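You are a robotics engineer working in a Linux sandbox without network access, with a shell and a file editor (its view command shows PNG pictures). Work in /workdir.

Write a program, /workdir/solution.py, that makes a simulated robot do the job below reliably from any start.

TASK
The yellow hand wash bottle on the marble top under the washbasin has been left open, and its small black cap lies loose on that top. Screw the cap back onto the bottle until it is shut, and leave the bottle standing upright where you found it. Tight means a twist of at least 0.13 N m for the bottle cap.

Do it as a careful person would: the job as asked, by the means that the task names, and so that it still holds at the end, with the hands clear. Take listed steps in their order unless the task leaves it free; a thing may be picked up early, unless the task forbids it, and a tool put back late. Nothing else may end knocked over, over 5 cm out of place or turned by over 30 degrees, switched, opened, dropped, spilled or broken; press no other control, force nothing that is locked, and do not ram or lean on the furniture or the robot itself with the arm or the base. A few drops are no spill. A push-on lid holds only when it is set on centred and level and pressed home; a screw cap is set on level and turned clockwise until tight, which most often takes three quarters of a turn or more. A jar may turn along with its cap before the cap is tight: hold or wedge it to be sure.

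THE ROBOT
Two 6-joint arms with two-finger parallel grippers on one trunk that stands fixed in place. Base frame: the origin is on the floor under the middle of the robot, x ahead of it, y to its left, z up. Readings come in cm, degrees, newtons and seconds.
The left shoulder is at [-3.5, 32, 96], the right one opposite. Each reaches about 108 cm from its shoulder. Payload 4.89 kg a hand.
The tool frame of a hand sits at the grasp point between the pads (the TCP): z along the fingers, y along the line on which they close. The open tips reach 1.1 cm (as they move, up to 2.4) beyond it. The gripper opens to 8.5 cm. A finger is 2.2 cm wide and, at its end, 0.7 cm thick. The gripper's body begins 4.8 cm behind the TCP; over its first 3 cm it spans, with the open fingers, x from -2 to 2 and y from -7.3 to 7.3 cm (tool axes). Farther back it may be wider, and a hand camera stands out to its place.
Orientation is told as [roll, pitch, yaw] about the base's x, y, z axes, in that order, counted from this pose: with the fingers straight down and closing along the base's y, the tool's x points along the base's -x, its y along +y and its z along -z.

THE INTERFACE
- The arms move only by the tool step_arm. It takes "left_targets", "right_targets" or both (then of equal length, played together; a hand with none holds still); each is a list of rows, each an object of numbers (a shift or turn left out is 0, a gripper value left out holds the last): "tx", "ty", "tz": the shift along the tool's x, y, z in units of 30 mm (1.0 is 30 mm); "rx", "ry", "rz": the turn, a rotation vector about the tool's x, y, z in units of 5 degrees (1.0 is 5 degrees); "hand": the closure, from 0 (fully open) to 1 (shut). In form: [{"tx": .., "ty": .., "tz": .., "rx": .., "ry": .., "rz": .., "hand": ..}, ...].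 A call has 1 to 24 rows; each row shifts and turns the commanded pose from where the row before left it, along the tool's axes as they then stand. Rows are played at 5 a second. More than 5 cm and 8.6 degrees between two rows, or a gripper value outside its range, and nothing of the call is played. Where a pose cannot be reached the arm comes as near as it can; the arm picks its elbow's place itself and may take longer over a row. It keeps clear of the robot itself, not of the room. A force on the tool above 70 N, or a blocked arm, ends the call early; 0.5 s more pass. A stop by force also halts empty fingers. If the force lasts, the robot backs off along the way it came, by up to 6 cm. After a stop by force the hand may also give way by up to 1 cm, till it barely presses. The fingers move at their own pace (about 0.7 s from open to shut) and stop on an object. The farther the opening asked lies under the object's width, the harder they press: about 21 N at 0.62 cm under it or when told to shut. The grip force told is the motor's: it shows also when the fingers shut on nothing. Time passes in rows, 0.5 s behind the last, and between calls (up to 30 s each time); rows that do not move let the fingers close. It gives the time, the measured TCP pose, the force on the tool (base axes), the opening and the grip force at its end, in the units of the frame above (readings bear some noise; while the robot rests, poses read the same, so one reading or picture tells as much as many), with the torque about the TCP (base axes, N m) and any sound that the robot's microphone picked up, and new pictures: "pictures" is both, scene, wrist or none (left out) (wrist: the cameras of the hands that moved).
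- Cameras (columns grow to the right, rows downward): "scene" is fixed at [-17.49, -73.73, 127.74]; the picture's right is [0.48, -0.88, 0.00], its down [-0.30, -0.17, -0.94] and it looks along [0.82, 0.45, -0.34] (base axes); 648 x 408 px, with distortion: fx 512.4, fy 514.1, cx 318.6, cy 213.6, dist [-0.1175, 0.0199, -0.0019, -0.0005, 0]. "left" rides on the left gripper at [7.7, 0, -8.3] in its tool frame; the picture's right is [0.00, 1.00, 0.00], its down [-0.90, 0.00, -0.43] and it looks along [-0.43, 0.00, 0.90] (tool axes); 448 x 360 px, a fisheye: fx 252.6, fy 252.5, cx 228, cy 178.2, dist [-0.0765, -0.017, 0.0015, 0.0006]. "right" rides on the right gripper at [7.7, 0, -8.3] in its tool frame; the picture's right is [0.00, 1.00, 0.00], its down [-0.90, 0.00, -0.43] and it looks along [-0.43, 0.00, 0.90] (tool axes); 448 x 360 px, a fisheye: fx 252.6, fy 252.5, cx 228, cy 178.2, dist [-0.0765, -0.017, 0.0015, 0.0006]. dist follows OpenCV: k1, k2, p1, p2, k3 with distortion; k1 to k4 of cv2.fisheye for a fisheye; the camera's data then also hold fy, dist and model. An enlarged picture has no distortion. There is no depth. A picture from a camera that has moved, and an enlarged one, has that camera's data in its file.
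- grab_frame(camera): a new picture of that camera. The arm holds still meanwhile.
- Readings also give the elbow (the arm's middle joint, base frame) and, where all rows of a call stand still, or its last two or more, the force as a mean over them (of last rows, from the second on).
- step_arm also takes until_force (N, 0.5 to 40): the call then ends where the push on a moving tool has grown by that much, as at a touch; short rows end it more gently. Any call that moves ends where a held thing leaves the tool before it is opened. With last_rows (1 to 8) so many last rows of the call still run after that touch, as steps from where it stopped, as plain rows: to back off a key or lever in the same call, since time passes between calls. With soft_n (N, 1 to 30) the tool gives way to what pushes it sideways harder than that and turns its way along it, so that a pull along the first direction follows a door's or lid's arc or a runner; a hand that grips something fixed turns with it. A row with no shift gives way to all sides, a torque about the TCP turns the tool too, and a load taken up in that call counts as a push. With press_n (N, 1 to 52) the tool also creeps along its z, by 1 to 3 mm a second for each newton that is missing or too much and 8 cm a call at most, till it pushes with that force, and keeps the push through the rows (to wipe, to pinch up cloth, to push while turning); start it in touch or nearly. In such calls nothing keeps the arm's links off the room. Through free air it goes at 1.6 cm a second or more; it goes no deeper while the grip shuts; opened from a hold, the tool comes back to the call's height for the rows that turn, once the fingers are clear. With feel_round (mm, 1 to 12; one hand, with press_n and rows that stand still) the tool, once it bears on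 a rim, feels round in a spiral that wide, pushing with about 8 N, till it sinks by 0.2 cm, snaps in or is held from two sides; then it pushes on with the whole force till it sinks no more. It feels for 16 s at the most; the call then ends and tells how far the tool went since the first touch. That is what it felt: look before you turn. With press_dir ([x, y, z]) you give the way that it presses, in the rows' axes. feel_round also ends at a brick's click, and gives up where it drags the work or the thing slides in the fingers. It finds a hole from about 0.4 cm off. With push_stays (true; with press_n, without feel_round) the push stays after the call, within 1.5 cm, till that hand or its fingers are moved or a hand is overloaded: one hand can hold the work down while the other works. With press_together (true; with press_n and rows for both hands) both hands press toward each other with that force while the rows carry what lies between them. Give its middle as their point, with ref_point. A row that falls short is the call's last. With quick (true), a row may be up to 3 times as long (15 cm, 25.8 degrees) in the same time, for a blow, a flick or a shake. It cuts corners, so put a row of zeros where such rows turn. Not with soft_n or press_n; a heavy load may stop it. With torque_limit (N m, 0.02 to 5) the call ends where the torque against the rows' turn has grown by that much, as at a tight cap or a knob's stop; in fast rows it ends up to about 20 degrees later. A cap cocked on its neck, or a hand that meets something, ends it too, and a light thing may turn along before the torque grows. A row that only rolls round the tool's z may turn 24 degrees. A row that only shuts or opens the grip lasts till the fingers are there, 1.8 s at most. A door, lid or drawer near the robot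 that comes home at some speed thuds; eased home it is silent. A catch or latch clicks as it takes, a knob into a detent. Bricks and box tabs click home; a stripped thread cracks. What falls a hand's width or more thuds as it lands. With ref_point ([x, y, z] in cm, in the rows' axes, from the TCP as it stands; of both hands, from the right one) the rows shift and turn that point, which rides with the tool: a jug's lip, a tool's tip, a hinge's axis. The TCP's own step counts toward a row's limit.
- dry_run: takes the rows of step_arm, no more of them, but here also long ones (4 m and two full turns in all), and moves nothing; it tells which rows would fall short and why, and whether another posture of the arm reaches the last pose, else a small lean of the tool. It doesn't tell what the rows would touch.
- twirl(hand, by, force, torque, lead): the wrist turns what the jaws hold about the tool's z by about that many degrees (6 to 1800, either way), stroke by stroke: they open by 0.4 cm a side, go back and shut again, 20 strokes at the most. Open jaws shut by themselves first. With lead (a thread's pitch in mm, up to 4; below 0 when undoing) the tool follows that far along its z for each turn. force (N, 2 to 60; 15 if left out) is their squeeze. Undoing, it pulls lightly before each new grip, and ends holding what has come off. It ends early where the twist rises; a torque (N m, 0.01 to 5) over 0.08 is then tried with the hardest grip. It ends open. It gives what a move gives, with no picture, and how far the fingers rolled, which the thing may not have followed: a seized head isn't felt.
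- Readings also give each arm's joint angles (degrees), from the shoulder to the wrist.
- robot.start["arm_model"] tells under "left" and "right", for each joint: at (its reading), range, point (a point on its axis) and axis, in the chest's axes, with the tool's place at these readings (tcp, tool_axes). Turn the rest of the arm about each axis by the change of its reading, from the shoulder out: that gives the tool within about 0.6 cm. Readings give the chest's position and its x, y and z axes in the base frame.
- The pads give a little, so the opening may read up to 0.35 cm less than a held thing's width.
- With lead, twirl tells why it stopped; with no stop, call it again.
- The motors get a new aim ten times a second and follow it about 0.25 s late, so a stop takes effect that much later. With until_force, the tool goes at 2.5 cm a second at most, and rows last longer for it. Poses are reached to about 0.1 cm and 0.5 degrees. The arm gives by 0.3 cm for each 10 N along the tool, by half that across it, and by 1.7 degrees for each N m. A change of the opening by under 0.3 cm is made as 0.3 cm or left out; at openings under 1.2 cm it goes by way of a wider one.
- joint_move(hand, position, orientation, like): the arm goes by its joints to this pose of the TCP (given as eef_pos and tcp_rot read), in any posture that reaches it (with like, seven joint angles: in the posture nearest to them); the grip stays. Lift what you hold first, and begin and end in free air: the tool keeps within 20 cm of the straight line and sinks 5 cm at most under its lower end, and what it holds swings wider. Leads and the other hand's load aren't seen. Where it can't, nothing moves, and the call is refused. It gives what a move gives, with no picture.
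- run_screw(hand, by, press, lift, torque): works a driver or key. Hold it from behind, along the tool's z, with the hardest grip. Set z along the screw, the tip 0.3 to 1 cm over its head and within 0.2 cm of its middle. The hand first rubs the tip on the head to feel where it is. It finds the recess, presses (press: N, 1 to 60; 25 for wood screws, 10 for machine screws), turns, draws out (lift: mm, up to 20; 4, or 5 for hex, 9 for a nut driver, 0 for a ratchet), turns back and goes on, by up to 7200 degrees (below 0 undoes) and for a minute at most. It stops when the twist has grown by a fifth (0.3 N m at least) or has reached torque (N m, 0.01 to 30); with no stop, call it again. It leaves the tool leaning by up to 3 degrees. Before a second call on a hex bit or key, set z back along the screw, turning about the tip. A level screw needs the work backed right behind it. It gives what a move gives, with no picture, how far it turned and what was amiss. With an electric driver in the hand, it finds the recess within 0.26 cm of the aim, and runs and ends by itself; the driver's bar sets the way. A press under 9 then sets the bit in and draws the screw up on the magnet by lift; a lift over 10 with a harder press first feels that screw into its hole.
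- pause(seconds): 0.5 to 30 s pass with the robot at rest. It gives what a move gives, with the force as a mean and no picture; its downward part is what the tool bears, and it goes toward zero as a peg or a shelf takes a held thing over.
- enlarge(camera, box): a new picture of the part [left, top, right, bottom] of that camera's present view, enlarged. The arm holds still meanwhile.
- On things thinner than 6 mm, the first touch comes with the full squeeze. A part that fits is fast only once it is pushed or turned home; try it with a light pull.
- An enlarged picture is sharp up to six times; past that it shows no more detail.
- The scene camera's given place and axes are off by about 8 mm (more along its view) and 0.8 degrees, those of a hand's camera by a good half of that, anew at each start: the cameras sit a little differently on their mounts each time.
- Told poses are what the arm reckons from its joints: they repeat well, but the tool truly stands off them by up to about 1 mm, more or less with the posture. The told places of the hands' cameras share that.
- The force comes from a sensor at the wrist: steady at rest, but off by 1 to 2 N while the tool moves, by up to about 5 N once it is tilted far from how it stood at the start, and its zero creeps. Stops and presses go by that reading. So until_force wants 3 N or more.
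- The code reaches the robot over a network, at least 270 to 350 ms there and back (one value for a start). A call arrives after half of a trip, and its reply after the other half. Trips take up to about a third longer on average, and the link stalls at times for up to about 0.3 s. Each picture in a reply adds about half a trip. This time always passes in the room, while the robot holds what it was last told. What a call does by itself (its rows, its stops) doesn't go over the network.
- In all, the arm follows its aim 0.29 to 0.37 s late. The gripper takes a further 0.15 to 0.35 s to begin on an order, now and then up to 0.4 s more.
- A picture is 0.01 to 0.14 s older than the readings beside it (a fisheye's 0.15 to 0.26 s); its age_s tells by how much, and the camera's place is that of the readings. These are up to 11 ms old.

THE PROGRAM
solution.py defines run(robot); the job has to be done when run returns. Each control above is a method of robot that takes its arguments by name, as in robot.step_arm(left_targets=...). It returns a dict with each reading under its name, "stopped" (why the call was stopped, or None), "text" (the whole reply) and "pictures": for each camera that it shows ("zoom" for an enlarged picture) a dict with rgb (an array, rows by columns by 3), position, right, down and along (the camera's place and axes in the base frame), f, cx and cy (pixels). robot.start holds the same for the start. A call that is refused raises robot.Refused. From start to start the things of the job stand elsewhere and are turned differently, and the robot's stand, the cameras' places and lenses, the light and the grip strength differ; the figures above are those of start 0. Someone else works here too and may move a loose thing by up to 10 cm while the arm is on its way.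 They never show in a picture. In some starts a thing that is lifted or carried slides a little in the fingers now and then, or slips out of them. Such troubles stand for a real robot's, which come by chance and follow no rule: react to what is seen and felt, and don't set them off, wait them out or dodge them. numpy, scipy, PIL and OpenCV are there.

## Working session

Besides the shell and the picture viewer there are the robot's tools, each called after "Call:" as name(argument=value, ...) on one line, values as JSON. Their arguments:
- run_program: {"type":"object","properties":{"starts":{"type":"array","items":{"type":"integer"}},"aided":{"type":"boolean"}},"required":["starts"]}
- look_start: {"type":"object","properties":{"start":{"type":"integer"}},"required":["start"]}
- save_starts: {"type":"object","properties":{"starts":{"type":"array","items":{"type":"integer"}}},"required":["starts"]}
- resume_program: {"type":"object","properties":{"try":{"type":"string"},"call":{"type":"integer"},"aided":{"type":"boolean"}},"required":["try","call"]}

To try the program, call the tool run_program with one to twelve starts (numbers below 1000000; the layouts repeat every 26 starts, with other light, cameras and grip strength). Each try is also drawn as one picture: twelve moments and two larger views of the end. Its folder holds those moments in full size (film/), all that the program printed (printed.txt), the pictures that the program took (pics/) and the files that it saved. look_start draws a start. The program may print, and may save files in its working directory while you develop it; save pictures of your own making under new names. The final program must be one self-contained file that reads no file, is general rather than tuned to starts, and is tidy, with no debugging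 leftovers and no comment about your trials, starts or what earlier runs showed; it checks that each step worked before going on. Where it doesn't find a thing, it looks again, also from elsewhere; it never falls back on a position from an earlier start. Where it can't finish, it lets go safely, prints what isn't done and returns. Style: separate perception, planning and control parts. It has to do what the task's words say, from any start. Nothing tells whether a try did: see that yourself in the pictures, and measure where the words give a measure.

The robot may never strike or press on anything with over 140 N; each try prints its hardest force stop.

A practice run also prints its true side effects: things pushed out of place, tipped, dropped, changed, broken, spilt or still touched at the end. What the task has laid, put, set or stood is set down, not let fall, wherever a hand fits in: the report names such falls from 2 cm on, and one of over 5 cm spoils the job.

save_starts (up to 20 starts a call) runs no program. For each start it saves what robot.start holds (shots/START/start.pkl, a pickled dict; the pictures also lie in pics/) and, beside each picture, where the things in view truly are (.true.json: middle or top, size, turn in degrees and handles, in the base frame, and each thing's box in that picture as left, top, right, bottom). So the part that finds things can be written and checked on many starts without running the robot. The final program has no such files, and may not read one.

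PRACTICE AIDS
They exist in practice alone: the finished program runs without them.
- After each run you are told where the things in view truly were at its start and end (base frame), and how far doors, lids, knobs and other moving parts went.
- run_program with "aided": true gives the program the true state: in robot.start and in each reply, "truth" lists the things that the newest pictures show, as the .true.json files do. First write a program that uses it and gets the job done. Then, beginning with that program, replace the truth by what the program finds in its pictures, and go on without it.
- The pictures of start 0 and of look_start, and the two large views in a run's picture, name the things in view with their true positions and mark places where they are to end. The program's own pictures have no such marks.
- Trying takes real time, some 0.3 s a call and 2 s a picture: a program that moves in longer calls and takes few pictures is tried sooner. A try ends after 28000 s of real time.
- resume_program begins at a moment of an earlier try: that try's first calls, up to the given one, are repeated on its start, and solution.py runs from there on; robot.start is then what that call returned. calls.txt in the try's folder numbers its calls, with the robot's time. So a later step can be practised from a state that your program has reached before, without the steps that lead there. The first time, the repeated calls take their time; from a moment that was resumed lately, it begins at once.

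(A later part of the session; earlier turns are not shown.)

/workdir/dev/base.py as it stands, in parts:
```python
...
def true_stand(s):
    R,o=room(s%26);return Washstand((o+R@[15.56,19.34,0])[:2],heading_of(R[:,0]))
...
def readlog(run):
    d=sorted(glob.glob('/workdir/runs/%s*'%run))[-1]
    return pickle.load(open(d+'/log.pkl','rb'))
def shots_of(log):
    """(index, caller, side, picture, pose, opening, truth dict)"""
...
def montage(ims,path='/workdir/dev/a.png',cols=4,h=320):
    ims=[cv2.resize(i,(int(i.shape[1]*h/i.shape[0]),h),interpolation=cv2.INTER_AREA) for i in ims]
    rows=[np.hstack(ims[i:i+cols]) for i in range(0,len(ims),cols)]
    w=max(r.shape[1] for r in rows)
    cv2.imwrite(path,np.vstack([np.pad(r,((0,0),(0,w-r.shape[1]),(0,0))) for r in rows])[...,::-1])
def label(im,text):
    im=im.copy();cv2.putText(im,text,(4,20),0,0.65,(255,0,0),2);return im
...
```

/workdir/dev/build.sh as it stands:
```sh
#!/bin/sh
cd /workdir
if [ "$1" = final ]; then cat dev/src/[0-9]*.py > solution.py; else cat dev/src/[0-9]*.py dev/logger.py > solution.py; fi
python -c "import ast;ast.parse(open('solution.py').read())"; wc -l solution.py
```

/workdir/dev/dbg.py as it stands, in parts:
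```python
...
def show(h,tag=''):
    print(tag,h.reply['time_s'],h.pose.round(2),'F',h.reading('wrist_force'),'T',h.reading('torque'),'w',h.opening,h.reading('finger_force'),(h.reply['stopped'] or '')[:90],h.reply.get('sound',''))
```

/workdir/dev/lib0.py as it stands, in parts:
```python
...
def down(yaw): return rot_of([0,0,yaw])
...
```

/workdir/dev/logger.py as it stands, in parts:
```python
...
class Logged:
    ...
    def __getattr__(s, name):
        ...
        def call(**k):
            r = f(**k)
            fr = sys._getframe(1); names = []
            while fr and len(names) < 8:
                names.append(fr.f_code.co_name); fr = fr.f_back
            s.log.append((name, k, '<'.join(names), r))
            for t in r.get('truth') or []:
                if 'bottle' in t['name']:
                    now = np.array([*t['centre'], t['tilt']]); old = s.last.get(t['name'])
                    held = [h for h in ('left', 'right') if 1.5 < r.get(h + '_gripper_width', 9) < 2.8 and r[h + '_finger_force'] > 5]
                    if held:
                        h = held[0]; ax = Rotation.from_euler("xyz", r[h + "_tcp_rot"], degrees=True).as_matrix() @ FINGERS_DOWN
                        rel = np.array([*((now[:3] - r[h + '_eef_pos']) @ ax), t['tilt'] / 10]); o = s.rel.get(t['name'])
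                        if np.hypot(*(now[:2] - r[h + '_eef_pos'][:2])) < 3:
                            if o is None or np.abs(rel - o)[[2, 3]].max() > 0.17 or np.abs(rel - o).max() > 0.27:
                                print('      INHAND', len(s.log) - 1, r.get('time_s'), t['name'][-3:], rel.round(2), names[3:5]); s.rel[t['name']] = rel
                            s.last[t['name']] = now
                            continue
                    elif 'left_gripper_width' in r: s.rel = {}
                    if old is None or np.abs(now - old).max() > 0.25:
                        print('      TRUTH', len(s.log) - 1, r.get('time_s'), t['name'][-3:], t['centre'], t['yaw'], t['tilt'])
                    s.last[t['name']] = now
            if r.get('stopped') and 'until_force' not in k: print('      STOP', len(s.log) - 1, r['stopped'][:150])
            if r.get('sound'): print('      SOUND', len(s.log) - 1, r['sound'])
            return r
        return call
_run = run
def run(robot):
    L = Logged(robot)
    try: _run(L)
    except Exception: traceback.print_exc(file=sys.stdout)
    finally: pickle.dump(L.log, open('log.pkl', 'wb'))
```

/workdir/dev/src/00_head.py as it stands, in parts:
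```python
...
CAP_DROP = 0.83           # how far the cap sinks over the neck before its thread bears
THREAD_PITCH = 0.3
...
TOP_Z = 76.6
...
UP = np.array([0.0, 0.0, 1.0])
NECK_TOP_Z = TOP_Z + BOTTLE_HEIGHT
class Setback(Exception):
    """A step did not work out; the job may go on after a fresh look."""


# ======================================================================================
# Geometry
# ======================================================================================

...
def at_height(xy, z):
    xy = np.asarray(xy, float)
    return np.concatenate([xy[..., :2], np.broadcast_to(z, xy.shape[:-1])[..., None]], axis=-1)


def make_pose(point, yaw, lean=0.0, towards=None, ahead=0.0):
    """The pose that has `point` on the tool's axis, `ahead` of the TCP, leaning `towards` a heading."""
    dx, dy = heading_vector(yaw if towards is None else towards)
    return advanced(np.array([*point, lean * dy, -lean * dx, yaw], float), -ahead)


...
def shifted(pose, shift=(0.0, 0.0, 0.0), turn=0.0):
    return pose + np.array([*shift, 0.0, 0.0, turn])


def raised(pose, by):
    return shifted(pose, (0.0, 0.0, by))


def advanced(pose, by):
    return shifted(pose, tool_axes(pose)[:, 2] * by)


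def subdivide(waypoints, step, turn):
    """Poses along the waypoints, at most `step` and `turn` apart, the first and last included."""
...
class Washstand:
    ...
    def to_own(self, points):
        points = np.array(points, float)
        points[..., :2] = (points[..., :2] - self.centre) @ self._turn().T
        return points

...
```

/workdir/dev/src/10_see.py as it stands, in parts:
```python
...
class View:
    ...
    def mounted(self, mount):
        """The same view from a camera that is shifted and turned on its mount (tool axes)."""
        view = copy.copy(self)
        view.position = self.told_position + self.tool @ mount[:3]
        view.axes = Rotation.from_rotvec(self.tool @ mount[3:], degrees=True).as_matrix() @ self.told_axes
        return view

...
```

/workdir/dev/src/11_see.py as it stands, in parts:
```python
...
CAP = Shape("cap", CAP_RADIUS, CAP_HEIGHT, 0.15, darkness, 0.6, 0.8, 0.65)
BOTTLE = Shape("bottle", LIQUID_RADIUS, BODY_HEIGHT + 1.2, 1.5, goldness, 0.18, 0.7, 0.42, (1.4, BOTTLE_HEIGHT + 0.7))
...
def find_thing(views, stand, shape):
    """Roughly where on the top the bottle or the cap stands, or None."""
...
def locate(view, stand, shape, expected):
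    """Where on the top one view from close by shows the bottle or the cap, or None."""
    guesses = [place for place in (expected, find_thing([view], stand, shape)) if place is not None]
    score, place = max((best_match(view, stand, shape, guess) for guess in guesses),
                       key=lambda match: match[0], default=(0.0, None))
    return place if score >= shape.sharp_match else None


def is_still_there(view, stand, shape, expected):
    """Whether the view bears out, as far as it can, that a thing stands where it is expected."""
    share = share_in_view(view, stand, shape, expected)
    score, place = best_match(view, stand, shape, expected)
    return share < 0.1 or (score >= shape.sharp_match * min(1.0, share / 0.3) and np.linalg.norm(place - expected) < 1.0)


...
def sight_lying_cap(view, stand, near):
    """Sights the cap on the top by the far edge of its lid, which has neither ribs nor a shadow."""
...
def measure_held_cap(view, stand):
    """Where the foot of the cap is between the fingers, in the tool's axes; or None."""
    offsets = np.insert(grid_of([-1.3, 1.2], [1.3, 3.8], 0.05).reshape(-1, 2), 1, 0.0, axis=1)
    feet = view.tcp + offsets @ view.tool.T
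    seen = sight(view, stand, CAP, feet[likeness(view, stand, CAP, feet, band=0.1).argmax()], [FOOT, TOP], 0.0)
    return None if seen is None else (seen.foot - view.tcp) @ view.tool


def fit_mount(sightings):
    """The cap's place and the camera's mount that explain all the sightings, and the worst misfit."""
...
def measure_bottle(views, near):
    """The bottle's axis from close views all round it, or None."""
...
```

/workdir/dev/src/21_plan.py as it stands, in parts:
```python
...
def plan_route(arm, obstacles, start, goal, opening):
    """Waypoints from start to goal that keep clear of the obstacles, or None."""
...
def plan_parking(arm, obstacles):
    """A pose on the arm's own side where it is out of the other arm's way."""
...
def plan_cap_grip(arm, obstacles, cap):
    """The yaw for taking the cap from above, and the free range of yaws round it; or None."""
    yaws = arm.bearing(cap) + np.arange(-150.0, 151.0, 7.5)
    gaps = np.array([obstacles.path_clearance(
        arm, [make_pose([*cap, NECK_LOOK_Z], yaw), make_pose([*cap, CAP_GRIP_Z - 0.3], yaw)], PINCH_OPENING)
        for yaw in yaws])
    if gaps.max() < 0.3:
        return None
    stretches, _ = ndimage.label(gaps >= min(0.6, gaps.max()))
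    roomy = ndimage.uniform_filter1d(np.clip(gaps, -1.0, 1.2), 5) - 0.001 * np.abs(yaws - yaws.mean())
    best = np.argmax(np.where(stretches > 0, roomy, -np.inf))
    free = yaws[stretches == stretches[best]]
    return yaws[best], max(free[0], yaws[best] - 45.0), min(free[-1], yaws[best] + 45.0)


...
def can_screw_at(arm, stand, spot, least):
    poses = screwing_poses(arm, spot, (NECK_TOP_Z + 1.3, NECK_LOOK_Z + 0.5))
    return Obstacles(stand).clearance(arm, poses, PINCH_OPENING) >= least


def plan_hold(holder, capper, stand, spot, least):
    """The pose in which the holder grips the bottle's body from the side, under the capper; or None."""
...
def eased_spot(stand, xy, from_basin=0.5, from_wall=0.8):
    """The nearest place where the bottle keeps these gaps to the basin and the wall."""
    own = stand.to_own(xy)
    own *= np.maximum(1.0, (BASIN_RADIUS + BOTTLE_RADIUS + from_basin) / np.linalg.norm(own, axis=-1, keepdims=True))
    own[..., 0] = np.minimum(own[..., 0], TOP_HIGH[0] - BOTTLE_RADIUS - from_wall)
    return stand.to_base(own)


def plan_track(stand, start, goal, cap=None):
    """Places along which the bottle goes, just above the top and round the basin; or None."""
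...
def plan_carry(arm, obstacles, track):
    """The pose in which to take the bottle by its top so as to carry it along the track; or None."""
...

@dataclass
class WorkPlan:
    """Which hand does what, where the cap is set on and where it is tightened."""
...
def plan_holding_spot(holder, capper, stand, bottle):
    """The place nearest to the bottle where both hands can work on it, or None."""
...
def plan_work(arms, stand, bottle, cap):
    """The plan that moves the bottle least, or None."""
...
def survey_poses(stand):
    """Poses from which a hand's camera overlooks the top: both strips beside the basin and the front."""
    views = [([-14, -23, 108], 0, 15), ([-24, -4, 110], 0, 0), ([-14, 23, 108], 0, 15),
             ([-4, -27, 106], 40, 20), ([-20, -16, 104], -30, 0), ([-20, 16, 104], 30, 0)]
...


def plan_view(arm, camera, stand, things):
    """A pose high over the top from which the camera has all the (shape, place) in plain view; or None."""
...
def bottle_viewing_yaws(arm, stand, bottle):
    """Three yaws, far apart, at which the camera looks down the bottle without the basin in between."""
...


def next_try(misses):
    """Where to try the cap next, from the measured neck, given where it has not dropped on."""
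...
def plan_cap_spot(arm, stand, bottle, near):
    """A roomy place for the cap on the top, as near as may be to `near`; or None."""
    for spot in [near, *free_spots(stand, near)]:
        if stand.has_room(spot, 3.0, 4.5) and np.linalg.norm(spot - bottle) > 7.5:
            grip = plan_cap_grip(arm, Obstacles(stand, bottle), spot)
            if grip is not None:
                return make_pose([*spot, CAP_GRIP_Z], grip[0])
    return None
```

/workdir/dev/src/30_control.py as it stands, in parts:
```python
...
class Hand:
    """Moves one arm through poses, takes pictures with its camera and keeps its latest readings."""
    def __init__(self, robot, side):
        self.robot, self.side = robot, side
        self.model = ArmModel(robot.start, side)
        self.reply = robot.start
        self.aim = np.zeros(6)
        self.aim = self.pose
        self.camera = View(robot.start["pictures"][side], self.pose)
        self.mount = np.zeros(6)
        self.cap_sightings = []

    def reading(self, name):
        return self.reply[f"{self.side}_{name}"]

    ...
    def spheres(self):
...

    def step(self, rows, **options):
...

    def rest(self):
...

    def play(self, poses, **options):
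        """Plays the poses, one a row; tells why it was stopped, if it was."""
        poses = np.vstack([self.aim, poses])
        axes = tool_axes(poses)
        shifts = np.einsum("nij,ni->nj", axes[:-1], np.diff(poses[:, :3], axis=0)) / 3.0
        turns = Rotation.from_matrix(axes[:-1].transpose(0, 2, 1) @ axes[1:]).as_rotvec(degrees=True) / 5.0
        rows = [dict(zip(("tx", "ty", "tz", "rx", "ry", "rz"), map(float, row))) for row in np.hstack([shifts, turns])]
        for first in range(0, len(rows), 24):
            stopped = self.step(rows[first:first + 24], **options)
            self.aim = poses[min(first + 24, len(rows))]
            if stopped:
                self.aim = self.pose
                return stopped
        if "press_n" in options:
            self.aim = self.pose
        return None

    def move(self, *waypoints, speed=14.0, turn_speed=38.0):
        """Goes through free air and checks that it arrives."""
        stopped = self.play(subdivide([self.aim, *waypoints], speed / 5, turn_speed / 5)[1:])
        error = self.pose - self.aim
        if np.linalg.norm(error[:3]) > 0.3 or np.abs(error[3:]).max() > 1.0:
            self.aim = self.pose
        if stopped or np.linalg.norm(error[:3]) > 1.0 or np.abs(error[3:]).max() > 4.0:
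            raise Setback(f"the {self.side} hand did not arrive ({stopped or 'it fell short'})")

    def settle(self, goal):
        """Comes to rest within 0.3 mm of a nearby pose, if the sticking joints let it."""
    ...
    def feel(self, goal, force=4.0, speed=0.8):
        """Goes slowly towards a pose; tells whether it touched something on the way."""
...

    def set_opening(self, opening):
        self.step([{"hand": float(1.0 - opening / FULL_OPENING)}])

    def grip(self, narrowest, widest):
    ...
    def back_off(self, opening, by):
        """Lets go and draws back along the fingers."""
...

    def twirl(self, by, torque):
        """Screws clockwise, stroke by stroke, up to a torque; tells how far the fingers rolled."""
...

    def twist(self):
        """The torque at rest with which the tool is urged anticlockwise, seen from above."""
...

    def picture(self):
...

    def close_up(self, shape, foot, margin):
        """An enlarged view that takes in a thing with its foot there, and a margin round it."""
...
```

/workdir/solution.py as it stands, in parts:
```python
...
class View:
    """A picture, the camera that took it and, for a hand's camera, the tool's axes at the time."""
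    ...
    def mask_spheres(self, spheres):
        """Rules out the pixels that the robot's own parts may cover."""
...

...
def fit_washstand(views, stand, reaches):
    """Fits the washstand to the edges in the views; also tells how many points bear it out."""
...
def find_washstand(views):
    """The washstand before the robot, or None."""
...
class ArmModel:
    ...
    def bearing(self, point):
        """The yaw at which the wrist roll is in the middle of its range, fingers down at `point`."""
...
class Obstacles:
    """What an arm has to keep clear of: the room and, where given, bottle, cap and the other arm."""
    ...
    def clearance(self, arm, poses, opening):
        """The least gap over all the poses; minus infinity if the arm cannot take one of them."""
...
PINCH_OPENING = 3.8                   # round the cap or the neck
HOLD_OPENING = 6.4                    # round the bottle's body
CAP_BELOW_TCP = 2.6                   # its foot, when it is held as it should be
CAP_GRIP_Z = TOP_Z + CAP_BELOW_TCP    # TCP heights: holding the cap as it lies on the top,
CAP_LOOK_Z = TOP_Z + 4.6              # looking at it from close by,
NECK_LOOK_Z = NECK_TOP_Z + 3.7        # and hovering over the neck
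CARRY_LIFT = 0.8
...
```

```bash
cd /workdir; cat > dev/src/40_job.py <<'E'
# ======================================================================================
# The job
# ======================================================================================

TIGHT_TORQUE = 0.17                   # accepted as tight, with room for the sensor's error
AIMED_TORQUE = 0.2
CAP_WIDTHS = (2.2, 2.7)
NECK_OR_CAP_WIDTHS = (1.6, 2.8)
BODY_WIDTHS = (4.3, 5.1)
LOADED_SPEED = 6.0


class Job:
    """The steps of the job, and what is known about the washstand, the bottle and the cap."""

    def __init__(self, robot):
        self.robot = robot
        self.hands = {side: Hand(robot, side) for side in ("left", "right")}
        self.capper = self.holder = None
        self.stand = self.bottle = self.cap = self.home = None
        self.cap_is_on = False
        self.turned = 0.0

    def do(self):
        undone = []
        if not self.persist(self.close_bottle, attempts=8):
            undone.append("the cap is not tight" if self.cap_is_on else "the cap is not on the bottle")
        if self.home is not None and not self.persist(self.put_bottle_back, attempts=4):
            undone.append("the bottle was not seen standing upright at its place")
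        if self.stand is not None and not self.persist(self.clear_hands, attempts=2):
            undone.append("the hands are not drawn back")
        print(f"Not done: {'; '.join(undone)}." if undone else "The bottle is shut and stands at its place.")

    def persist(self, step, attempts):
        """Tries a step until it works; each try goes on from where things then stand."""
        for attempt in range(attempts):
            try:
                step(look_again=attempt > 0)
                return True
            except (Setback, self.robot.Refused) as setback:
                print(f"Setback: {setback}.")
                if isinstance(setback, Impasse):
                    break
        return False

    def close_bottle(self, look_again):
        if self.stand is None:
            self.survey()
        if look_again or self.bottle is None or self.cap is None:
            self.search(*([BOTTLE] if self.cap_is_on else [BOTTLE, CAP]))
        if not self.cap_is_on:
            self.put_cap_on()
        self.tighten()

    def put_bottle_back(self, look_again):
        if look_again:
            self.search(BOTTLE)
        self.park(self.holder)
        self.carry_bottle(eased_spot(self.stand, self.home))

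    def clear_hands(self, look_again):
        for hand in self.hands.values():
            if look_again:
                hand.back_off(max(hand.opening, PINCH_OPENING), 4.0)
            self.park(hand)

    # ---------------------------------------- looking

    def masked(self, view):
        view.mask_spheres(np.vstack([hand.spheres() for hand in self.hands.values()]))
        return view

    def survey(self):
        """Finds the washstand, turning the hands to look round if need be, and roughly the things on it."""
        views = [self.masked(View(picture)) for picture in self.robot.start["pictures"].values()]
        turns = [60.0, -120.0, 60.0]
        while (stand := find_washstand(views)) is None:
            if not turns:
                raise Impasse("the washstand is not to be seen")
            turn = turns.pop(0)
            for hand in self.hands.values():
                hand.move(shifted(hand.aim, turn=turn))
            views += [self.masked(hand.picture()) for hand in self.hands.values()]
        self.stand, self.bottle, self.cap = stand, find_thing(views, stand, BOTTLE), find_thing(views, stand, CAP)

    def search(self, *shapes):
        """Looks at the top from one lookout after another until these things have been seen."""
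        missing = set(shapes)
        for pose in survey_poses(self.stand):
            able = [hand for hand in self.hands.values()
                    if Obstacles(self.stand).clearance(hand.model, pose[None], hand.opening) > 1.5]
            if able:
                hand = min(able, key=lambda hand: np.linalg.norm(hand.aim[:3] - pose[:3]))
                self.park(self.other(hand))
                self.travel(hand, pose)
                missing -= self.glance(self.masked(hand.picture()))
            if not missing:
                return
        raise Impasse(f"the {missing.pop().name} is not to be seen standing on the top")

    def glance(self, view):
        """Brings the places of bottle and cap up to date from a view; tells which of them it shows."""
        bottle = locate(view, self.stand, BOTTLE, self.bottle)
        cap = None if self.cap_is_on else locate(view, self.stand, CAP, self.cap)
        self.bottle = self.bottle if bottle is None else bottle
        self.cap = self.cap if cap is None else cap
        return {shape for shape, place in ((BOTTLE, bottle), (CAP, cap)) if place is not None}

    def look_at(self, *shapes):
        """Takes the capper's camera to where it has these things in plain view, and finds them."""
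        hand = self.capper
        things = [(shape, self.bottle if shape is BOTTLE else self.cap) for shape in shapes]
        pose = plan_view(hand.model, hand.camera, self.stand, things)
        if pose is None:
            raise Setback("there is no place to look from")
        hand.set_opening(PINCH_OPENING)
        self.travel(hand, pose)
        view = self.masked(hand.picture())
        for shape in set(shapes) - self.glance(view):
            raise Setback(f"the {shape.name} is no longer where it was")
        return view

    def check_bottle(self):
        if not is_still_there(self.masked(self.capper.picture()), self.stand, BOTTLE, self.bottle):
            raise Setback("the bottle is no longer where it was")

    # ---------------------------------------- getting about

    def other(self, hand):
        return next(other for other in self.hands.values() if other is not hand)

    def travel(self, hand, goal, **pace):
        if np.abs(goal - hand.aim).max() < 0.01:
            return
        obstacles = Obstacles(self.stand, self.bottle, self.cap, self.other(hand).spheres())
        route = plan_route(hand.model, obstacles, hand.aim, goal, hand.opening)
        if route is None:
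            raise Setback(f"there is no free way for the {hand.side} hand")
        hand.move(*route, **pace)

    def park(self, hand):
        pose = plan_parking(hand.model, Obstacles(self.stand))
        if pose is None:
            raise Setback(f"there is no place to park the {hand.side} hand")
        self.travel(hand, pose)

    # ---------------------------------------- taking the cap

    def put_cap_on(self):
        """Brings the bottle within reach if it is not, takes the cap and sets it on the neck."""
        arms = {side: hand.model for side, hand in self.hands.items()}
        for _ in range(8):
            plan = plan_work(arms, self.stand, self.bottle, self.cap)
            if plan is None:
                break
            self.capper, self.holder = self.hands[plan.capper], self.hands[plan.holder]
            self.park(self.holder)
            if not self.capper.cap_sightings:
                self.calibrate_from_above()
            elif plan.capping_spot is not self.bottle:
                self.carry_bottle(plan.capping_spot)
            elif not self.capper.is_calibrated:
                self.calibrate_close_by()
            else:
                return self.fetch_and_set_cap()
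        raise Setback("no way was found to bring cap and bottle together")

    def sight_cap(self, height, yaw):
        """Sights the cap from straight above."""
        hand = self.capper
        self.travel(hand, make_pose([*self.cap, height], yaw))
        view = hand.close_up(CAP, at_height(self.cap, TOP_Z), 0.7 if hand.cap_sightings else 1.8)
        sighting = sight_lying_cap(view, self.stand, self.cap)
        if sighting is None:
            raise Setback("the cap is no longer where it was")
        return sighting

    def calibrate(self, height, yaws):
        """Finds how the capper's camera sits on its mount, by sighting the cap from several sides."""
        hand = self.capper
        sightings = hand.cap_sightings + [self.sight_cap(height, yaw) for yaw in yaws]
        cap, mount, misfit = fit_mount(sightings)
        if misfit > 0.04:
            hand.cap_sightings = []
            raise Setback("the cap moved while it was looked at")
        self.cap, hand.mount, hand.cap_sightings = cap, mount, sightings

    def calibrate_from_above(self):
        self.look_at(BOTTLE, CAP)
        self.calibrate(NECK_LOOK_Z, self.capper.model.bearing(self.cap) + np.array([-120.0, 0.0, 120.0]))
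        self.stand = fit_washstand([self.look_at(BOTTLE, CAP)], self.stand, (10.0, 6.0, 4.0))[0]

    def calibrate_close_by(self):
        self.calibrate(CAP_LOOK_Z, self.cap_yaws())
        self.capper.is_calibrated = True

    def cap_yaws(self):
        """The least, the best and the greatest yaw at which the fingers get down to the cap."""
        self.look_at(BOTTLE, CAP)
        yaws = plan_cap_grip(self.capper.model, Obstacles(self.stand, self.bottle), self.cap)
        if yaws is None:
            raise Setback("the fingers cannot get at the cap")
        return yaws

    def fetch_and_set_cap(self):
        hand = self.capper
        neck = self.measure_neck()
        yaw = self.cap_yaws()[1]
        if np.linalg.norm(self.bottle - neck) > 1.0:
            raise Setback("the bottle is no longer where it was")
        self.bottle, self.cap = neck, self.sight_cap(CAP_LOOK_Z, yaw).foot[:2]
        taken_from = self.cap
        try:
            self.pick_cap(yaw)
            self.set_cap_on()
        finally:
            if not self.cap_is_on:
                self.lay_cap_down(taken_from)

    def pick_cap(self, yaw):
        """Takes the cap from above and checks how it sits in the fingers."""
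        hand = self.capper
        hand.move(make_pose([*self.cap, CAP_GRIP_Z + 1.8], yaw), speed=4.0)
        if hand.feel(raised(hand.aim, -1.8), speed=1.5):
            raise Setback("the fingers met something on the way down to the cap")
        hand.grip(*CAP_WIDTHS)
        self.cap = None
        hand.move(raised(hand.aim, 1.5), speed=2.0)
        self.held_cap()

    def lay_cap_down(self, near):
        """Puts the cap back on the top, if the capper still has it, and lets go."""
        hand = self.capper
        if CAP_WIDTHS[0] < hand.opening < CAP_WIDTHS[1]:
            pose = plan_cap_spot(hand.model, self.stand, self.bottle, near)
            if pose is None:
                raise Impasse("there is no place to lay the cap down")
            self.travel(hand, raised(pose, 1.8), speed=LOADED_SPEED)
            hand.feel(raised(pose, -1.0))
            self.cap = pose[:2]
        hand.back_off(PINCH_OPENING, 3.0)

    # ---------------------------------------- setting the cap on

    def measure_neck(self):
        """Finds the bottle's axis to a fraction of a mm, looking down its flanks from three sides."""
        hand = self.capper
        self.look_at(BOTTLE)
        if not can_screw_at(hand.model, self.stand, self.bottle, least=0.3):
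            raise Setback("the bottle stands where the cap cannot be turned")
        views = []
        for yaw in bottle_viewing_yaws(hand.model, self.stand, self.bottle):
            self.travel(hand, make_pose([*self.bottle, NECK_LOOK_Z], yaw))
            views.append(hand.close_up(BOTTLE, at_height(self.bottle, TOP_Z), 0.7))
        axis = measure_bottle(views, self.bottle)
        if axis is None:
            raise Setback("the bottle's neck could not be measured")
        self.bottle = axis
        self.home = axis if self.home is None else self.home
        return axis

    def held_cap(self):
        """From the TCP to the foot of the cap, as the capper's camera now shows it between the fingers."""
        hand = self.capper
        view = hand.close_up(CAP, hand.pose[:3] - CAP_BELOW_TCP * UP, 1.0)
        offset = measure_held_cap(view, self.stand) if hand.opening > CAP_WIDTHS[0] else None
        if offset is None or abs(offset[0]) > 0.8 or abs(offset[2] - CAP_BELOW_TCP) > 0.8:
            raise Setback("the cap has slipped in the fingers")
        return view.tool @ offset

    def set_cap_on(self):
        """Lowers the cap onto the neck, trying again a little aside until it drops over it."""
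        hand = self.capper
        yaw = min(bottle_viewing_yaws(hand.model, self.stand, self.bottle), key=lambda yaw: abs(yaw - hand.aim[5]))
        self.travel(hand, make_pose([*self.bottle, NECK_LOOK_Z], yaw), speed=LOADED_SPEED)
        self.check_bottle()
        offset, misses = self.held_cap(), []
        for _ in range(14):
            hand.settle(make_pose(at_height(self.bottle + next_try(misses), NECK_TOP_Z + 0.5) - offset, yaw))
            if not hand.feel(raised(hand.aim, -0.5 - CAP_DROP - 0.7)):
                raise Setback("the cap did not meet the neck")
            offset = self.held_cap()
            foot = hand.pose[:3] + offset
            if foot[2] < NECK_TOP_Z - 0.6 * CAP_DROP:
                self.bottle, self.cap_is_on, self.turned = foot[:2], True, 0.0
                return
            misses.append(foot[:2] - self.bottle)
            hand.move(raised(hand.aim, 0.6), speed=3.0)
        raise Setback("the cap did not drop over the neck")

    # ---------------------------------------- tightening

    def tighten(self):
        """Starts the thread, takes the bottle to where the holder can grip it, and screws the cap tight."""
        capper, holder = self.capper, self.holder
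        if not CAP_WIDTHS[0] < capper.opening < CAP_WIDTHS[1]:
            self.return_to_bottle()
        try:
            self.start_thread()
            spot = plan_holding_spot(holder.model, capper.model, self.stand, self.bottle)
            if spot is None:
                raise Setback("there is no place where both hands can work on the bottle")
            if spot is not self.bottle:
                self.haul(plan_track(self.stand, self.bottle, spot))
                self.grip_cap_afresh(capper.aim[5])
            self.screw_home()
        finally:
            capper.back_off(PINCH_OPENING, 3.0)

    def return_to_bottle(self):
        """Brings the capper back over the capped bottle after it has had to let go."""
        capper = self.capper
        self.park(self.holder)
        if not can_screw_at(capper.model, self.stand, self.bottle, STAYING_GAP):
            spot = plan_holding_spot(self.holder.model, capper.model, self.stand, self.bottle)
            if spot is None:
                raise Setback("there is no place where both hands can work on the bottle")
            self.carry_bottle(spot)
        self.measure_neck()

    def grip_cap_afresh(self, yaw):
        """Grips the cap on the bottle from above, centred and at the right height."""
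        hand = self.capper
        height = NECK_TOP_Z - CAP_DROP - THREAD_PITCH * min(self.turned / 360.0, 1.0) + CAP_BELOW_TCP
        hand.set_opening(PINCH_OPENING)
        hand.move(make_pose([*self.bottle, hand.aim[2]], yaw))
        if hand.feel(make_pose([*self.bottle, height], yaw), speed=2.0):
            raise Setback("the fingers met something on the way down to the cap")
        hand.set_opening(0.0)
        if not CAP_WIDTHS[0] < hand.opening < CAP_WIDTHS[1]:
            self.cap_is_on = False
            raise Setback("the cap is not on the bottle")

    def start_thread(self):
        """Gives the cap its first half turn, pressing down so that the bottle stays still."""
        hand = self.capper
        turn = max(180.0 - self.turned, 0.0)
        self.grip_cap_afresh(hand.model.bearing(self.bottle) + turn / 2)
        if turn > 0:
            end = shifted(hand.aim, -UP * THREAD_PITCH * turn / 360.0, -turn)
            if hand.play(subdivide([hand.aim, end], 1.0, 8.0)[1:], press_n=9.0):
                raise Setback("the cap jammed as it was turned")
            self.turned += turn
            hand.move(raised(hand.aim, 0.2), speed=1.0)

    def screw_home(self):
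        """Holds the bottle with the other hand and turns the cap until it is tight."""
        capper, holder = self.capper, self.holder
        hold = plan_hold(holder.model, capper.model, self.stand, self.bottle, least=0.3)
        if hold is None:
            raise Setback("the bottle cannot be held where it stands")
        holder.set_opening(HOLD_OPENING)
        self.travel(holder, advanced(hold, -7.0))
        try:
            if holder.feel(hold, force=6.0, speed=2.4):
                raise Setback("the holding hand met something on its way in")
            holder.grip(*BODY_WIDTHS)
            self.turned += capper.twirl(450.0, AIMED_TORQUE)
            torque = self.final_twist()
            if torque < TIGHT_TORQUE:
                raise Setback(f"the cap takes only {torque:.2f} N m")
        finally:
            capper.set_opening(PINCH_OPENING)
            holder.back_off(HOLD_OPENING, 7.0)

    def final_twist(self):
        """Turns the cap on degree by degree and tells the greatest twist that it stood at rest."""
        hand = self.capper
        free, torques = hand.twist(), []
        hand.grip(*CAP_WIDTHS)
        while len(torques) < 15 and max(torques, default=0.0) < AIMED_TORQUE:
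            hand.play([shifted(hand.aim, turn=-1.0)])
            torques.append(hand.twist() - free)
        return max(torques)

    # ---------------------------------------- moving the bottle

    def carry_bottle(self, goal):
        """Takes the bottle by its top to another place, until it is seen standing there."""
        hand = self.capper
        for _ in range(3):
            self.look_at(BOTTLE)
            if np.linalg.norm(self.bottle - goal) < 1.0:
                return
            track = plan_track(self.stand, self.bottle, goal, self.cap)
            grip = None if track is None else plan_carry(hand.model, Obstacles(self.stand, cap=self.cap), track)
            if grip is None:
                raise Setback("the bottle cannot be carried from where it stands")
            self.travel(hand, advanced(grip, -4.0))
            self.check_bottle()
            self.home = self.bottle if self.home is None else self.home
            try:
                if hand.feel(grip, speed=2.4):
                    raise Setback("the fingers met something on the way to the bottle")
                hand.grip(*NECK_OR_CAP_WIDTHS)
                self.haul(track)
            finally:
                hand.back_off(PINCH_OPENING, 4.0)
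        raise Setback("the bottle does not stay where it is put")

    def haul(self, track):
        """Lifts the gripped bottle a little, takes it along the track and sets it down."""
        hand = self.capper
        start = hand.aim
        try:
            hand.move(raised(start, CARRY_LIFT), speed=2.0)
            hand.move(*(shifted(start, at_height(xy - track[0], CARRY_LIFT)) for xy in track), speed=LOADED_SPEED)
        finally:
            self.bottle = track[0] + (hand.pose - start)[:2]
            if hand.opening > NECK_OR_CAP_WIDTHS[0]:
                hand.feel(raised(hand.aim, -CARRY_LIFT - 1.0), force=3.0)


def run(robot):
    Job(robot).do()
E
python - <<'E'
p='/workdir/dev/src/00_head.py';s=open(p).read()
s=s.replace('''a fresh look."""
''','''a fresh look."""


class Impasse(Setback):
    """A step did not work out, and trying it again would not help."""
''');open(p,'w').write(s)
p='/workdir/dev/src/11_see.py';s=open(p).read()
s=s.replace("@dataclass\nclass Shape","@dataclass(frozen=True)\nclass Shape");open(p,'w').write(s)
p='/workdir/dev/src/21_plan.py';s=open(p).read()
s=s.replace('"""The yaw for taking the cap from above, and the free range of yaws round it; or None."""','"""The least, the best and the greatest yaw at which the cap can be taken from above; or None."""')
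s=s.replace("return yaws[best], max(free[0], yaws[best] - 45.0), min(free[-1], yaws[best] + 45.0)","return max(free[0], yaws[best] - 45.0), yaws[best], min(free[-1], yaws[best] + 45.0)")
s=s.replace("CAP_GRIP_Z], grip[0])","CAP_GRIP_Z], grip[1])")
open(p,'w').write(s)
p='/workdir/dev/src/30_control.py';s=open(p).read()
s=s.replace("        self.cap_sightings = []\n","        self.cap_sightings = []\n        self.is_calibrated = False\n")
s=s.replace('''        stopped = self.play(subdivide([self.aim, *waypoints], speed / 5, turn_speed / 5)[1:])
        error''','''        self.check_arrival(self.play(subdivide([self.aim, *waypoints], speed / 5, turn_speed / 5)[1:]))

    def check_arrival(self, stopped):
        error''')
s=s.replace('''        if stopped:
            way = goal - start
            self.aim = start + way * ((self.pose - start)[:3] @ way[:3]) / (way[:3] @ way[:3])
        return bool(stopped)''','''        if stopped:
            way = goal - start
            self.aim = start + way * ((self.pose - start)[:3] @ way[:3]) / (way[:3] @ way[:3])
        else:
            self.check_arrival(stopped)
        return bool(stopped)''')
s=s.replace('''    def set_opening(self, opening):
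        self.step(''','''    def set_opening(self, opening):
        if abs(opening - self.opening) > 0.2:
            self.step(''')
open(p,'w').write(s)
p='/workdir/dev/logger.py';s=open(p).read()
s=s.replace("_run = run\n",'''def _wrap(owner, name, show):
    f = owner[name] if isinstance(owner, dict) else getattr(owner, name)
    def g(*a, **k):
        r = f(*a, **k); t = show(r, *a)
        if t is not None: print(' ', len(_L.log) - 1, name, *t)
        return r
    owner.__setitem__(name, g) if isinstance(owner, dict) else setattr(owner, name, g)
def _true(name):
    return next((np.array(v[:3]) for k, v in _L.last.items() if k.endswith(name)), np.zeros(3))
_G = globals()
_wrap(_G, 'plan_work', lambda r, arms, st, b, c: (r and (r.capper, st.to_own(b).round(1), st.to_own(r.capping_spot).round(1), st.to_own(r.holding_spot).round(1)) or (None, st.to_own(b), st.to_own(c))) if _L.__dict__.setdefault('lp', None) != (_L.__dict__.__setitem__('lp', r and (r.capper, r.capping_spot is b)) or _L.lp) or r is None else None)
_wrap(_G, 'fit_mount', lambda r, s: ('cap', r[0].round(2), 'mount', r[1].round(2), round(r[2], 3)))
_wrap(_G, 'measure_bottle', lambda r, v, n: (r, _true('wash bottle')[:2]))
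_wrap(_G, 'measure_held_cap', lambda r, v, st: (r if r is None else r.round(2), 'z %.2f' % (v.tcp[2] - r[2] - NECK_TOP_Z) if r is not None else ''))
_wrap(Job, 'final_twist', lambda r, job: (round(r, 3), 'turned', round(job.turned), 'grips', job.capper.reading('finger_force'), job.holder.reading('finger_force')))
_wrap(Job, 'glance', lambda r, job, v: None if len(r) == (1 if job.cap_is_on else 2) and np.linalg.norm(job.bottle - _true('wash bottle')[:2]) < 0.5 else ([x.name for x in r], job.bottle, job.cap))
_run = run
''').replace("    L = Logged(robot)\n","    global _L\n    L = _L = Logged(robot)\n")
s=s.replace("if np.hypot(*(now[:2] - r[h + '_eef_pos'][:2])) < 3:\n                            if o is None or np.abs(rel - o)[[2, 3]].max() > 0.17 or np.abs(rel - o).max() > 0.27:","if np.hypot(*(now[:2] - r[h + '_eef_pos'][:2])) < 3:\n                            if o is None: s.rel[t['name']] = rel\n                            elif ('cap' in t['name'] or 'haul' in names) and (np.abs(rel - o)[[2, 3]].max() > 0.17 or np.abs(rel - o).max() > 0.27):")
s=s.replace("            if r.get('sound'): print('      SOUND', len(s.log) - 1, r['sound'])\n","            for l in r.get('text', '').split('\\n'):\n                if l.startswith('heard') or 'out of reach' in l: print('      SAID', len(s.log) - 1, l[:170])\n")
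s=s.replace("    finally: pickle.dump(L.log, open('log.pkl', 'wb'))","    finally:\n        pickle.dump(L.log, open('log.pkl', 'wb'))\n        print('calls', len(L.log), 'time', max(x[3].get('time_s', 0) for x in L.log))")
open(p,'w').write(s)
E
dev/build.sh; python -m pyflakes solution.py 2>/dev/null | head
```

```text
1595 solution.py
```

Call:
run_program(starts=[2,3,5,6], aided=true)

```text
start 2: the program ran to its end; ended at 298 s after 129 calls; force stops 0; side effects: none; picture: runs/020_start2/film.png
truly, at the start (base frame, cm): hand wash bottle middle [86.9, -1.2, 85.0], turned 45.0 degrees; tap lever middle [101.0, 27.3, 107.1], turned to 0.0 degrees (shut 0.0, open 48.0); temperature knob middle [102.0, 27.3, 112.2], turned to 0.0 degrees (shut -45.0, open 45.0); bottle cap middle [70.0, 0.0, 77.3], turned 0.0 degrees
truly, at the end (base frame, cm): hand wash bottle middle [87.0, -1.3, 85.0], turned 40.0 degrees
truly, parts that move: tap lever turns from 0 (shut) to 48 (open) degrees: 0 at the start, 0 to 0 on the way, 0 at the end; temperature knob turns from -45 (shut) to 45 (open) degrees: 0 at the start, 0 to 0 on the way, 0 at the end; vanity drawer slides from 0 (shut) to 300 (open) mm: 0 at the start, 0 to 0 on the way, 0 at the end
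  0 plan_work left [  1.5 -18.9] [ -3.  -20.9] [ -3.  -20.9]
      TRUTH 1 6.5 tle [86.9, -1.2, 85.0] 45.0 0
      TRUTH 1 6.5 cap [70.0, 0.0, 77.3] 0.0 0
  5 glance ['bottle', 'cap'] [87.363 -0.982] [70.828  0.21 ]
  15 fit_mount cap [70.06  0.05] mount [-0.02  0.33 -0.25 -0.31 -0.17 -0.06] 0.005
  35 plan_work left [ -5.2 -20.9] [ -5.2 -20.9] [ -5.2 -20.9]
  47 fit_mount cap [70.07  0.03] mount [ 0.04  0.25 -0.31 -0.16 -0.22 -1.19] 0.007
  59 measure_bottle [80.049 -1.485] [80.  -1.5]
  71 measure_held_cap [-0.03  0.    2.58] z -15.23
  76 measure_held_cap [-0.06  0.01  2.6 ] z 1.06
  88 measure_held_cap [-0.06  0.01  2.59] z -0.87
      STOP 100 the twist at the wrist rose to the torque asked for
  106 final_twist 0.21 turned 342 grips 40.8 41.0
The bottle is shut and stands at its place.
calls 130 time 298.1

start 3: the program ran to its end; ended at 286 s after 123 calls; force stops 0; side effects: none; picture: runs/020_start3/film.png
truly, at the start (base frame, cm): hand wash bottle middle [83.3, -6.1, 85.0], turned -24.0 degrees; tap lever middle [96.0, 22.3, 107.1], turned to 0.0 degrees (shut 0.0, open 48.0); temperature knob middle [97.0, 22.3, 112.2], turned to 0.0 degrees (shut -45.0, open 45.0)
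truly, at the end (base frame, cm): hand wash bottle middle [83.5, -6.1, 85.0], turned -24.0 degrees
truly, parts that move: tap lever turns from 0 (shut) to 48 (open) degrees: 0 at the start, 0 to 0 on the way, 0 at the end; temperature knob turns from -45 (shut) to 45 (open) degrees: 0 at the start, 0 to 0 on the way, 0 at the end; vanity drawer slides from 0 (shut) to 300 (open) mm: 0 at the start, 0 to 0 on the way, 0 at the end
  0 plan_work left [  3.8 -20.8] [ -3.  -20.9] [ -3.  -20.9]
      TRUTH 1 5.8 tle [83.3, -6.1, 85.0] -24.0 0
      TRUTH 3 11.3 cap [65.0, -5.0, 77.3] 0.0 0
  15 fit_mount cap [64.91 -4.93] mount [-0.05 -0.    0.68 -0.01 -0.11 -0.06] 0.009
  35 plan_work left [ -1.5 -20.8] [ -1.5 -20.8] [ -1.5 -20.8]
  47 fit_mount cap [64.91 -4.93] mount [-0.18 -0.05  0.75 -0.1   0.11 -0.08] 0.012
  61 measure_bottle [78.526 -6.405] [78.6 -6.5]
      TRUTH 71 147.2 cap [65.0, -5.0, 78.8] 0.0 0
  73 measure_held_cap [0.   0.06 2.69] z -15.33
  79 measure_held_cap [0.01 0.06 2.71] z 1.09
  83 measure_held_cap [0.01 0.07 2.7 ] z -0.81
      STOP 94 the twist at the wrist rose to the torque asked for
  100 final_twist 0.24 turned 345 grips 36.1 35.7
The bottle is shut and stands at its place.
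calls 124 time 286.0

start 5: the program ran to its end; ended at 317 s after 132 calls; force stops 0; side effects: none; picture: runs/020_start5/film.png
truly, at the start (base frame, cm): hand wash bottle middle [81.3, 10.3, 85.0], turned -10.0 degrees; tap lever middle [91.0, 37.3, 107.1], turned to 0.0 degrees (shut 0.0, open 48.0); temperature knob middle [92.0, 37.3, 112.2], turned to 0.0 degrees (shut -45.0, open 45.0); bottle cap middle [60.0, 10.0, 77.3], turned 0.0 degrees
truly, at the end (base frame, cm): hand wash bottle middle [81.4, 9.7, 85.0], turned -14.0 degrees; bar of soap middle [58.0, -52.0, 79.0], turned -90.0 degrees; soap dish middle [58.0, -52.0, 77.8], turned -90.0 degrees; open tin of marble wax middle [67.5, -57.5, 78.1], turned -90.0 degrees; basin plug middle [71.0, -48.0, 78.1], turned 0.0 degrees; soap pump middle [83.8, -52.0, 91.9], slid to -0.0 (shut 0.0, open 1.3)
truly, parts that move: tap lever turns from 0 (shut) to 48 (open) degrees: 0 at the start, 0 to 0 on the way, 0 at the end; temperature knob turns from -45 (shut) to 45 (open) degrees: 0 at the start, 0 to 0 on the way, 0 at the end; soap pump slides from 0 (shut) to 13 (open) mm: -0 at the start, -0 to -0 on the way, -0 at the end; vanity drawer slides from 0 (shut) to 300 (open) mm: 0 at the start, 0 to 0 on the way, 0 at the end
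  0 plan_work left [  5.6 -18.9] [  3.  -20.9] [  3.  -20.9]
      TRUTH 1 7.0 tle [81.3, 10.3, 85.0] -10.0 0
      TRUTH 3 14.3 cap [60.0, 10.0, 77.3] 0.0 0
  5 glance ['cap', 'bottle'] [81.627 10.751] [59.872 10.671]
  15 fit_mount cap [59.97 10.11] mount [ 0.13  0.32  0.52 -0.01  0.29  0.  ] 0.005
  36 plan_work left [  3.8 -20.9] [  3.8 -20.9] [  3.8 -20.9]
  48 fit_mount cap [59.98 10.11] mount [-0.    0.1   0.47 -0.2   0.57 -0.94] 0.011
  62 measure_bottle [79.008  8.554] [79.   8.5]
  74 measure_held_cap [0.07 0.07 2.57] z -15.21
  80 measure_held_cap [-0.03  0.08  2.6 ] z 1.15
  91 measure_held_cap [-0.    0.09  2.52] z -0.77
      TRUTH 92 193.7 tle [78.9, 8.6, 85.0] -10.0 0
      TRUTH 92 193.7 cap [78.9, 8.6, 93.3] 43.0 0
      STOP 103 the twist at the wrist rose to the torque asked for
  109 final_twist 0.24 turned 339 grips 40.9 40.5
The bottle is shut and stands at its place.
calls 133 time 317.1

start 6: the program ran to its end; ended at 535 s after 287 calls; force stops 0; side effects: none; picture: runs/020_start6/film.png
truly, at the start (base frame, cm): hand wash bottle middle [45.8, -52.7, 85.0], turned -120.0 degrees; bottle cap middle [38.9, -45.9, 77.3], turned -45.0 degrees; temperature knob middle [80.8, -49.2, 112.2], turned to 0.0 degrees (shut -45.0, open 45.0); tap lever middle [80.1, -48.5, 107.1], turned to 0.0 degrees (shut 0.0, open 48.0)
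truly, at the end (base frame, cm): hand wash bottle middle [45.4, -52.9, 85.0], turned -122.0 degrees; bottle cap middle [45.4, -52.9, 93.0], turned -57.0 degrees; tap lever middle [80.1, -48.5, 107.1], turned to 0.0 degrees (shut 0.0, open 48.0); temperature knob middle [80.8, -49.2, 112.2], turned to 0.0 degrees (shut -45.0, open 45.0)
truly, parts that move: temperature knob turns from -45 (shut) to 45 (open) degrees: 0 at the start, 0 to 0 on the way, 0 at the end; tap lever turns from 0 (shut) to 48 (open) degrees: 0 at the start, 0 to 0 on the way, 0 at the end; vanity drawer slides from 0 (shut) to 300 (open) mm: 0 at the start, 0 to 0 on the way, 0 at the end
  0 plan_work right [ -5.9 -19.4] [ -5.9 -19.4] [-12.  -20.2]
      TRUTH 1 8.0 tle [45.8, -52.7, 85.0] -120.0 0
      TRUTH 1 8.0 cap [38.9, -45.9, 77.3] -45.0 0
  14 fit_mount cap [ 38.92 -45.89] mount [ 0.19  0.26 -0.24  0.08  0.55 -0.05] 0.009
  29 fit_mount cap [ 38.92 -45.91] mount [ 0.23  0.01 -0.19  0.04  0.46 -1.7 ] 0.022
  41 measure_bottle [ 45.798 -52.602] [ 45.8 -52.7]
  53 measure_held_cap [-0.01  0.06  2.68] z -15.34
  58 measure_held_cap [0.02 0.09 2.68] z 1.02
  69 measure_held_cap [0.03 0.06 2.67] z -0.12
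  78 measure_held_cap [0.01 0.07 2.65] z -0.10
  83 measure_held_cap [0.03 0.03 2.67] z -0.09
  90 measure_held_cap [0.02 0.06 2.67] z -0.09
  103 measure_held_cap [0.03 0.05 2.69] z -0.11
  108 measure_held_cap [0.02 0.08 2.66] z -0.09
  118 measure_held_cap [0.04 0.07 2.67] z -0.10
  124 measure_held_cap [0.02 0.07 2.69] z -0.10
  137 measure_held_cap [0.04 0.03 2.7 ] z -0.11
  150 measure_held_cap [0.03 0.06 2.66] z -0.08
  155 measure_held_cap [0.   0.08 2.68] z -0.11
  168 measure_held_cap [0.03 0.07 2.69] z -0.10
  173 measure_held_cap [0.02 0.06 2.66] z -0.09
  180 measure_held_cap [0.04 0.06 2.67] z -0.09
Setback: the cap did not drop over the neck.
  200 measure_bottle [ 45.796 -52.629] [ 45.8 -52.7]
  212 measure_held_cap [0.   0.05 2.68] z -15.38
  217 measure_held_cap [-0.01  0.05  2.66] z 1.03
  229 measure_held_cap [0.02 0.07 2.66] z -0.10
  234 measure_held_cap [0.03 0.06 2.66] z -0.09
  239 measure_held_cap [0.02 0.06 2.67] z -0.92
      TRUTH 240 406.2 cap [45.9, -52.6, 93.3] -60.0 0
      INHAND 246 422.4 tle [-0.11  0.08  9.97  0.  ] ['haul', 'tighten']
      STOP 258 the twist at the wrist rose to the torque asked for
  264 final_twist 0.22 turned 340 grips 30.0 29.7
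The bottle is shut and stands at its place.
calls 288 time 535.2
```

```bash
cd /workdir; cat > dev/q.py <<'E'
exec(open('/workdir/dev/base.py').read())
np.set_printoptions(precision=3)
log=readlog('020_start6');S=shots_of(log);st=true_stand(6)
mount=np.array([0.23,0.01,-0.19,0.04,0.46,-1.7])
for s in S:
    if 'held_cap' in s['who']:
        v=s['view'].mounted(mount);o=measure_held_cap(v,st);f=v.tcp+v.tool@o
        r=log[s['i']-2][3]
        print(s['i'],s['pose'],o,'foot',f-[45.798,-52.61,NECK_TOP_Z],r['right_wrist_force'],s['truth']['cap']['centre'],s['truth']['cap']['tilt'],s['truth']['bottle']['centre'],s['truth']['bottle']['tilt'])
ims=[label(s['p']['rgb'],str(s['i'])) for s in S if 'measure_neck' in s['who'] and s['name']=='enlarge'][:3]+[label(s['p']['rgb'],str(s['i'])) for s in S if s['i'] in(58,69,239)]
montage(ims,cols=3,h=480)
E
python dev/q.py
```

```text
53 [ 38.9   -45.91   80.74   -0.052  -0.086 -31.   ] [-0.012  0.063  2.685] foot [ -6.851   6.745 -15.345] [0.1, -0.2, -0.7] [38.9, -45.9, 78.9] 0 [45.8, -52.7, 85.0] 0Traceback (most recent call last):
  File "/workdir/dev/q.py", line 9, in <module>
    print(s['i'],s['pose'],o,'foot',f-[45.798,-52.61,NECK_TOP_Z],r['right_wrist_force'],s['truth']['cap']['centre'],s['truth']['cap']['tilt'],s['truth']['bottle']['centre'],s['truth']['bottle']['tilt'])
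                                                                 ~^^^^^^^^^^^^^^^^^^^^^
KeyError: 'right_wrist_force'
```

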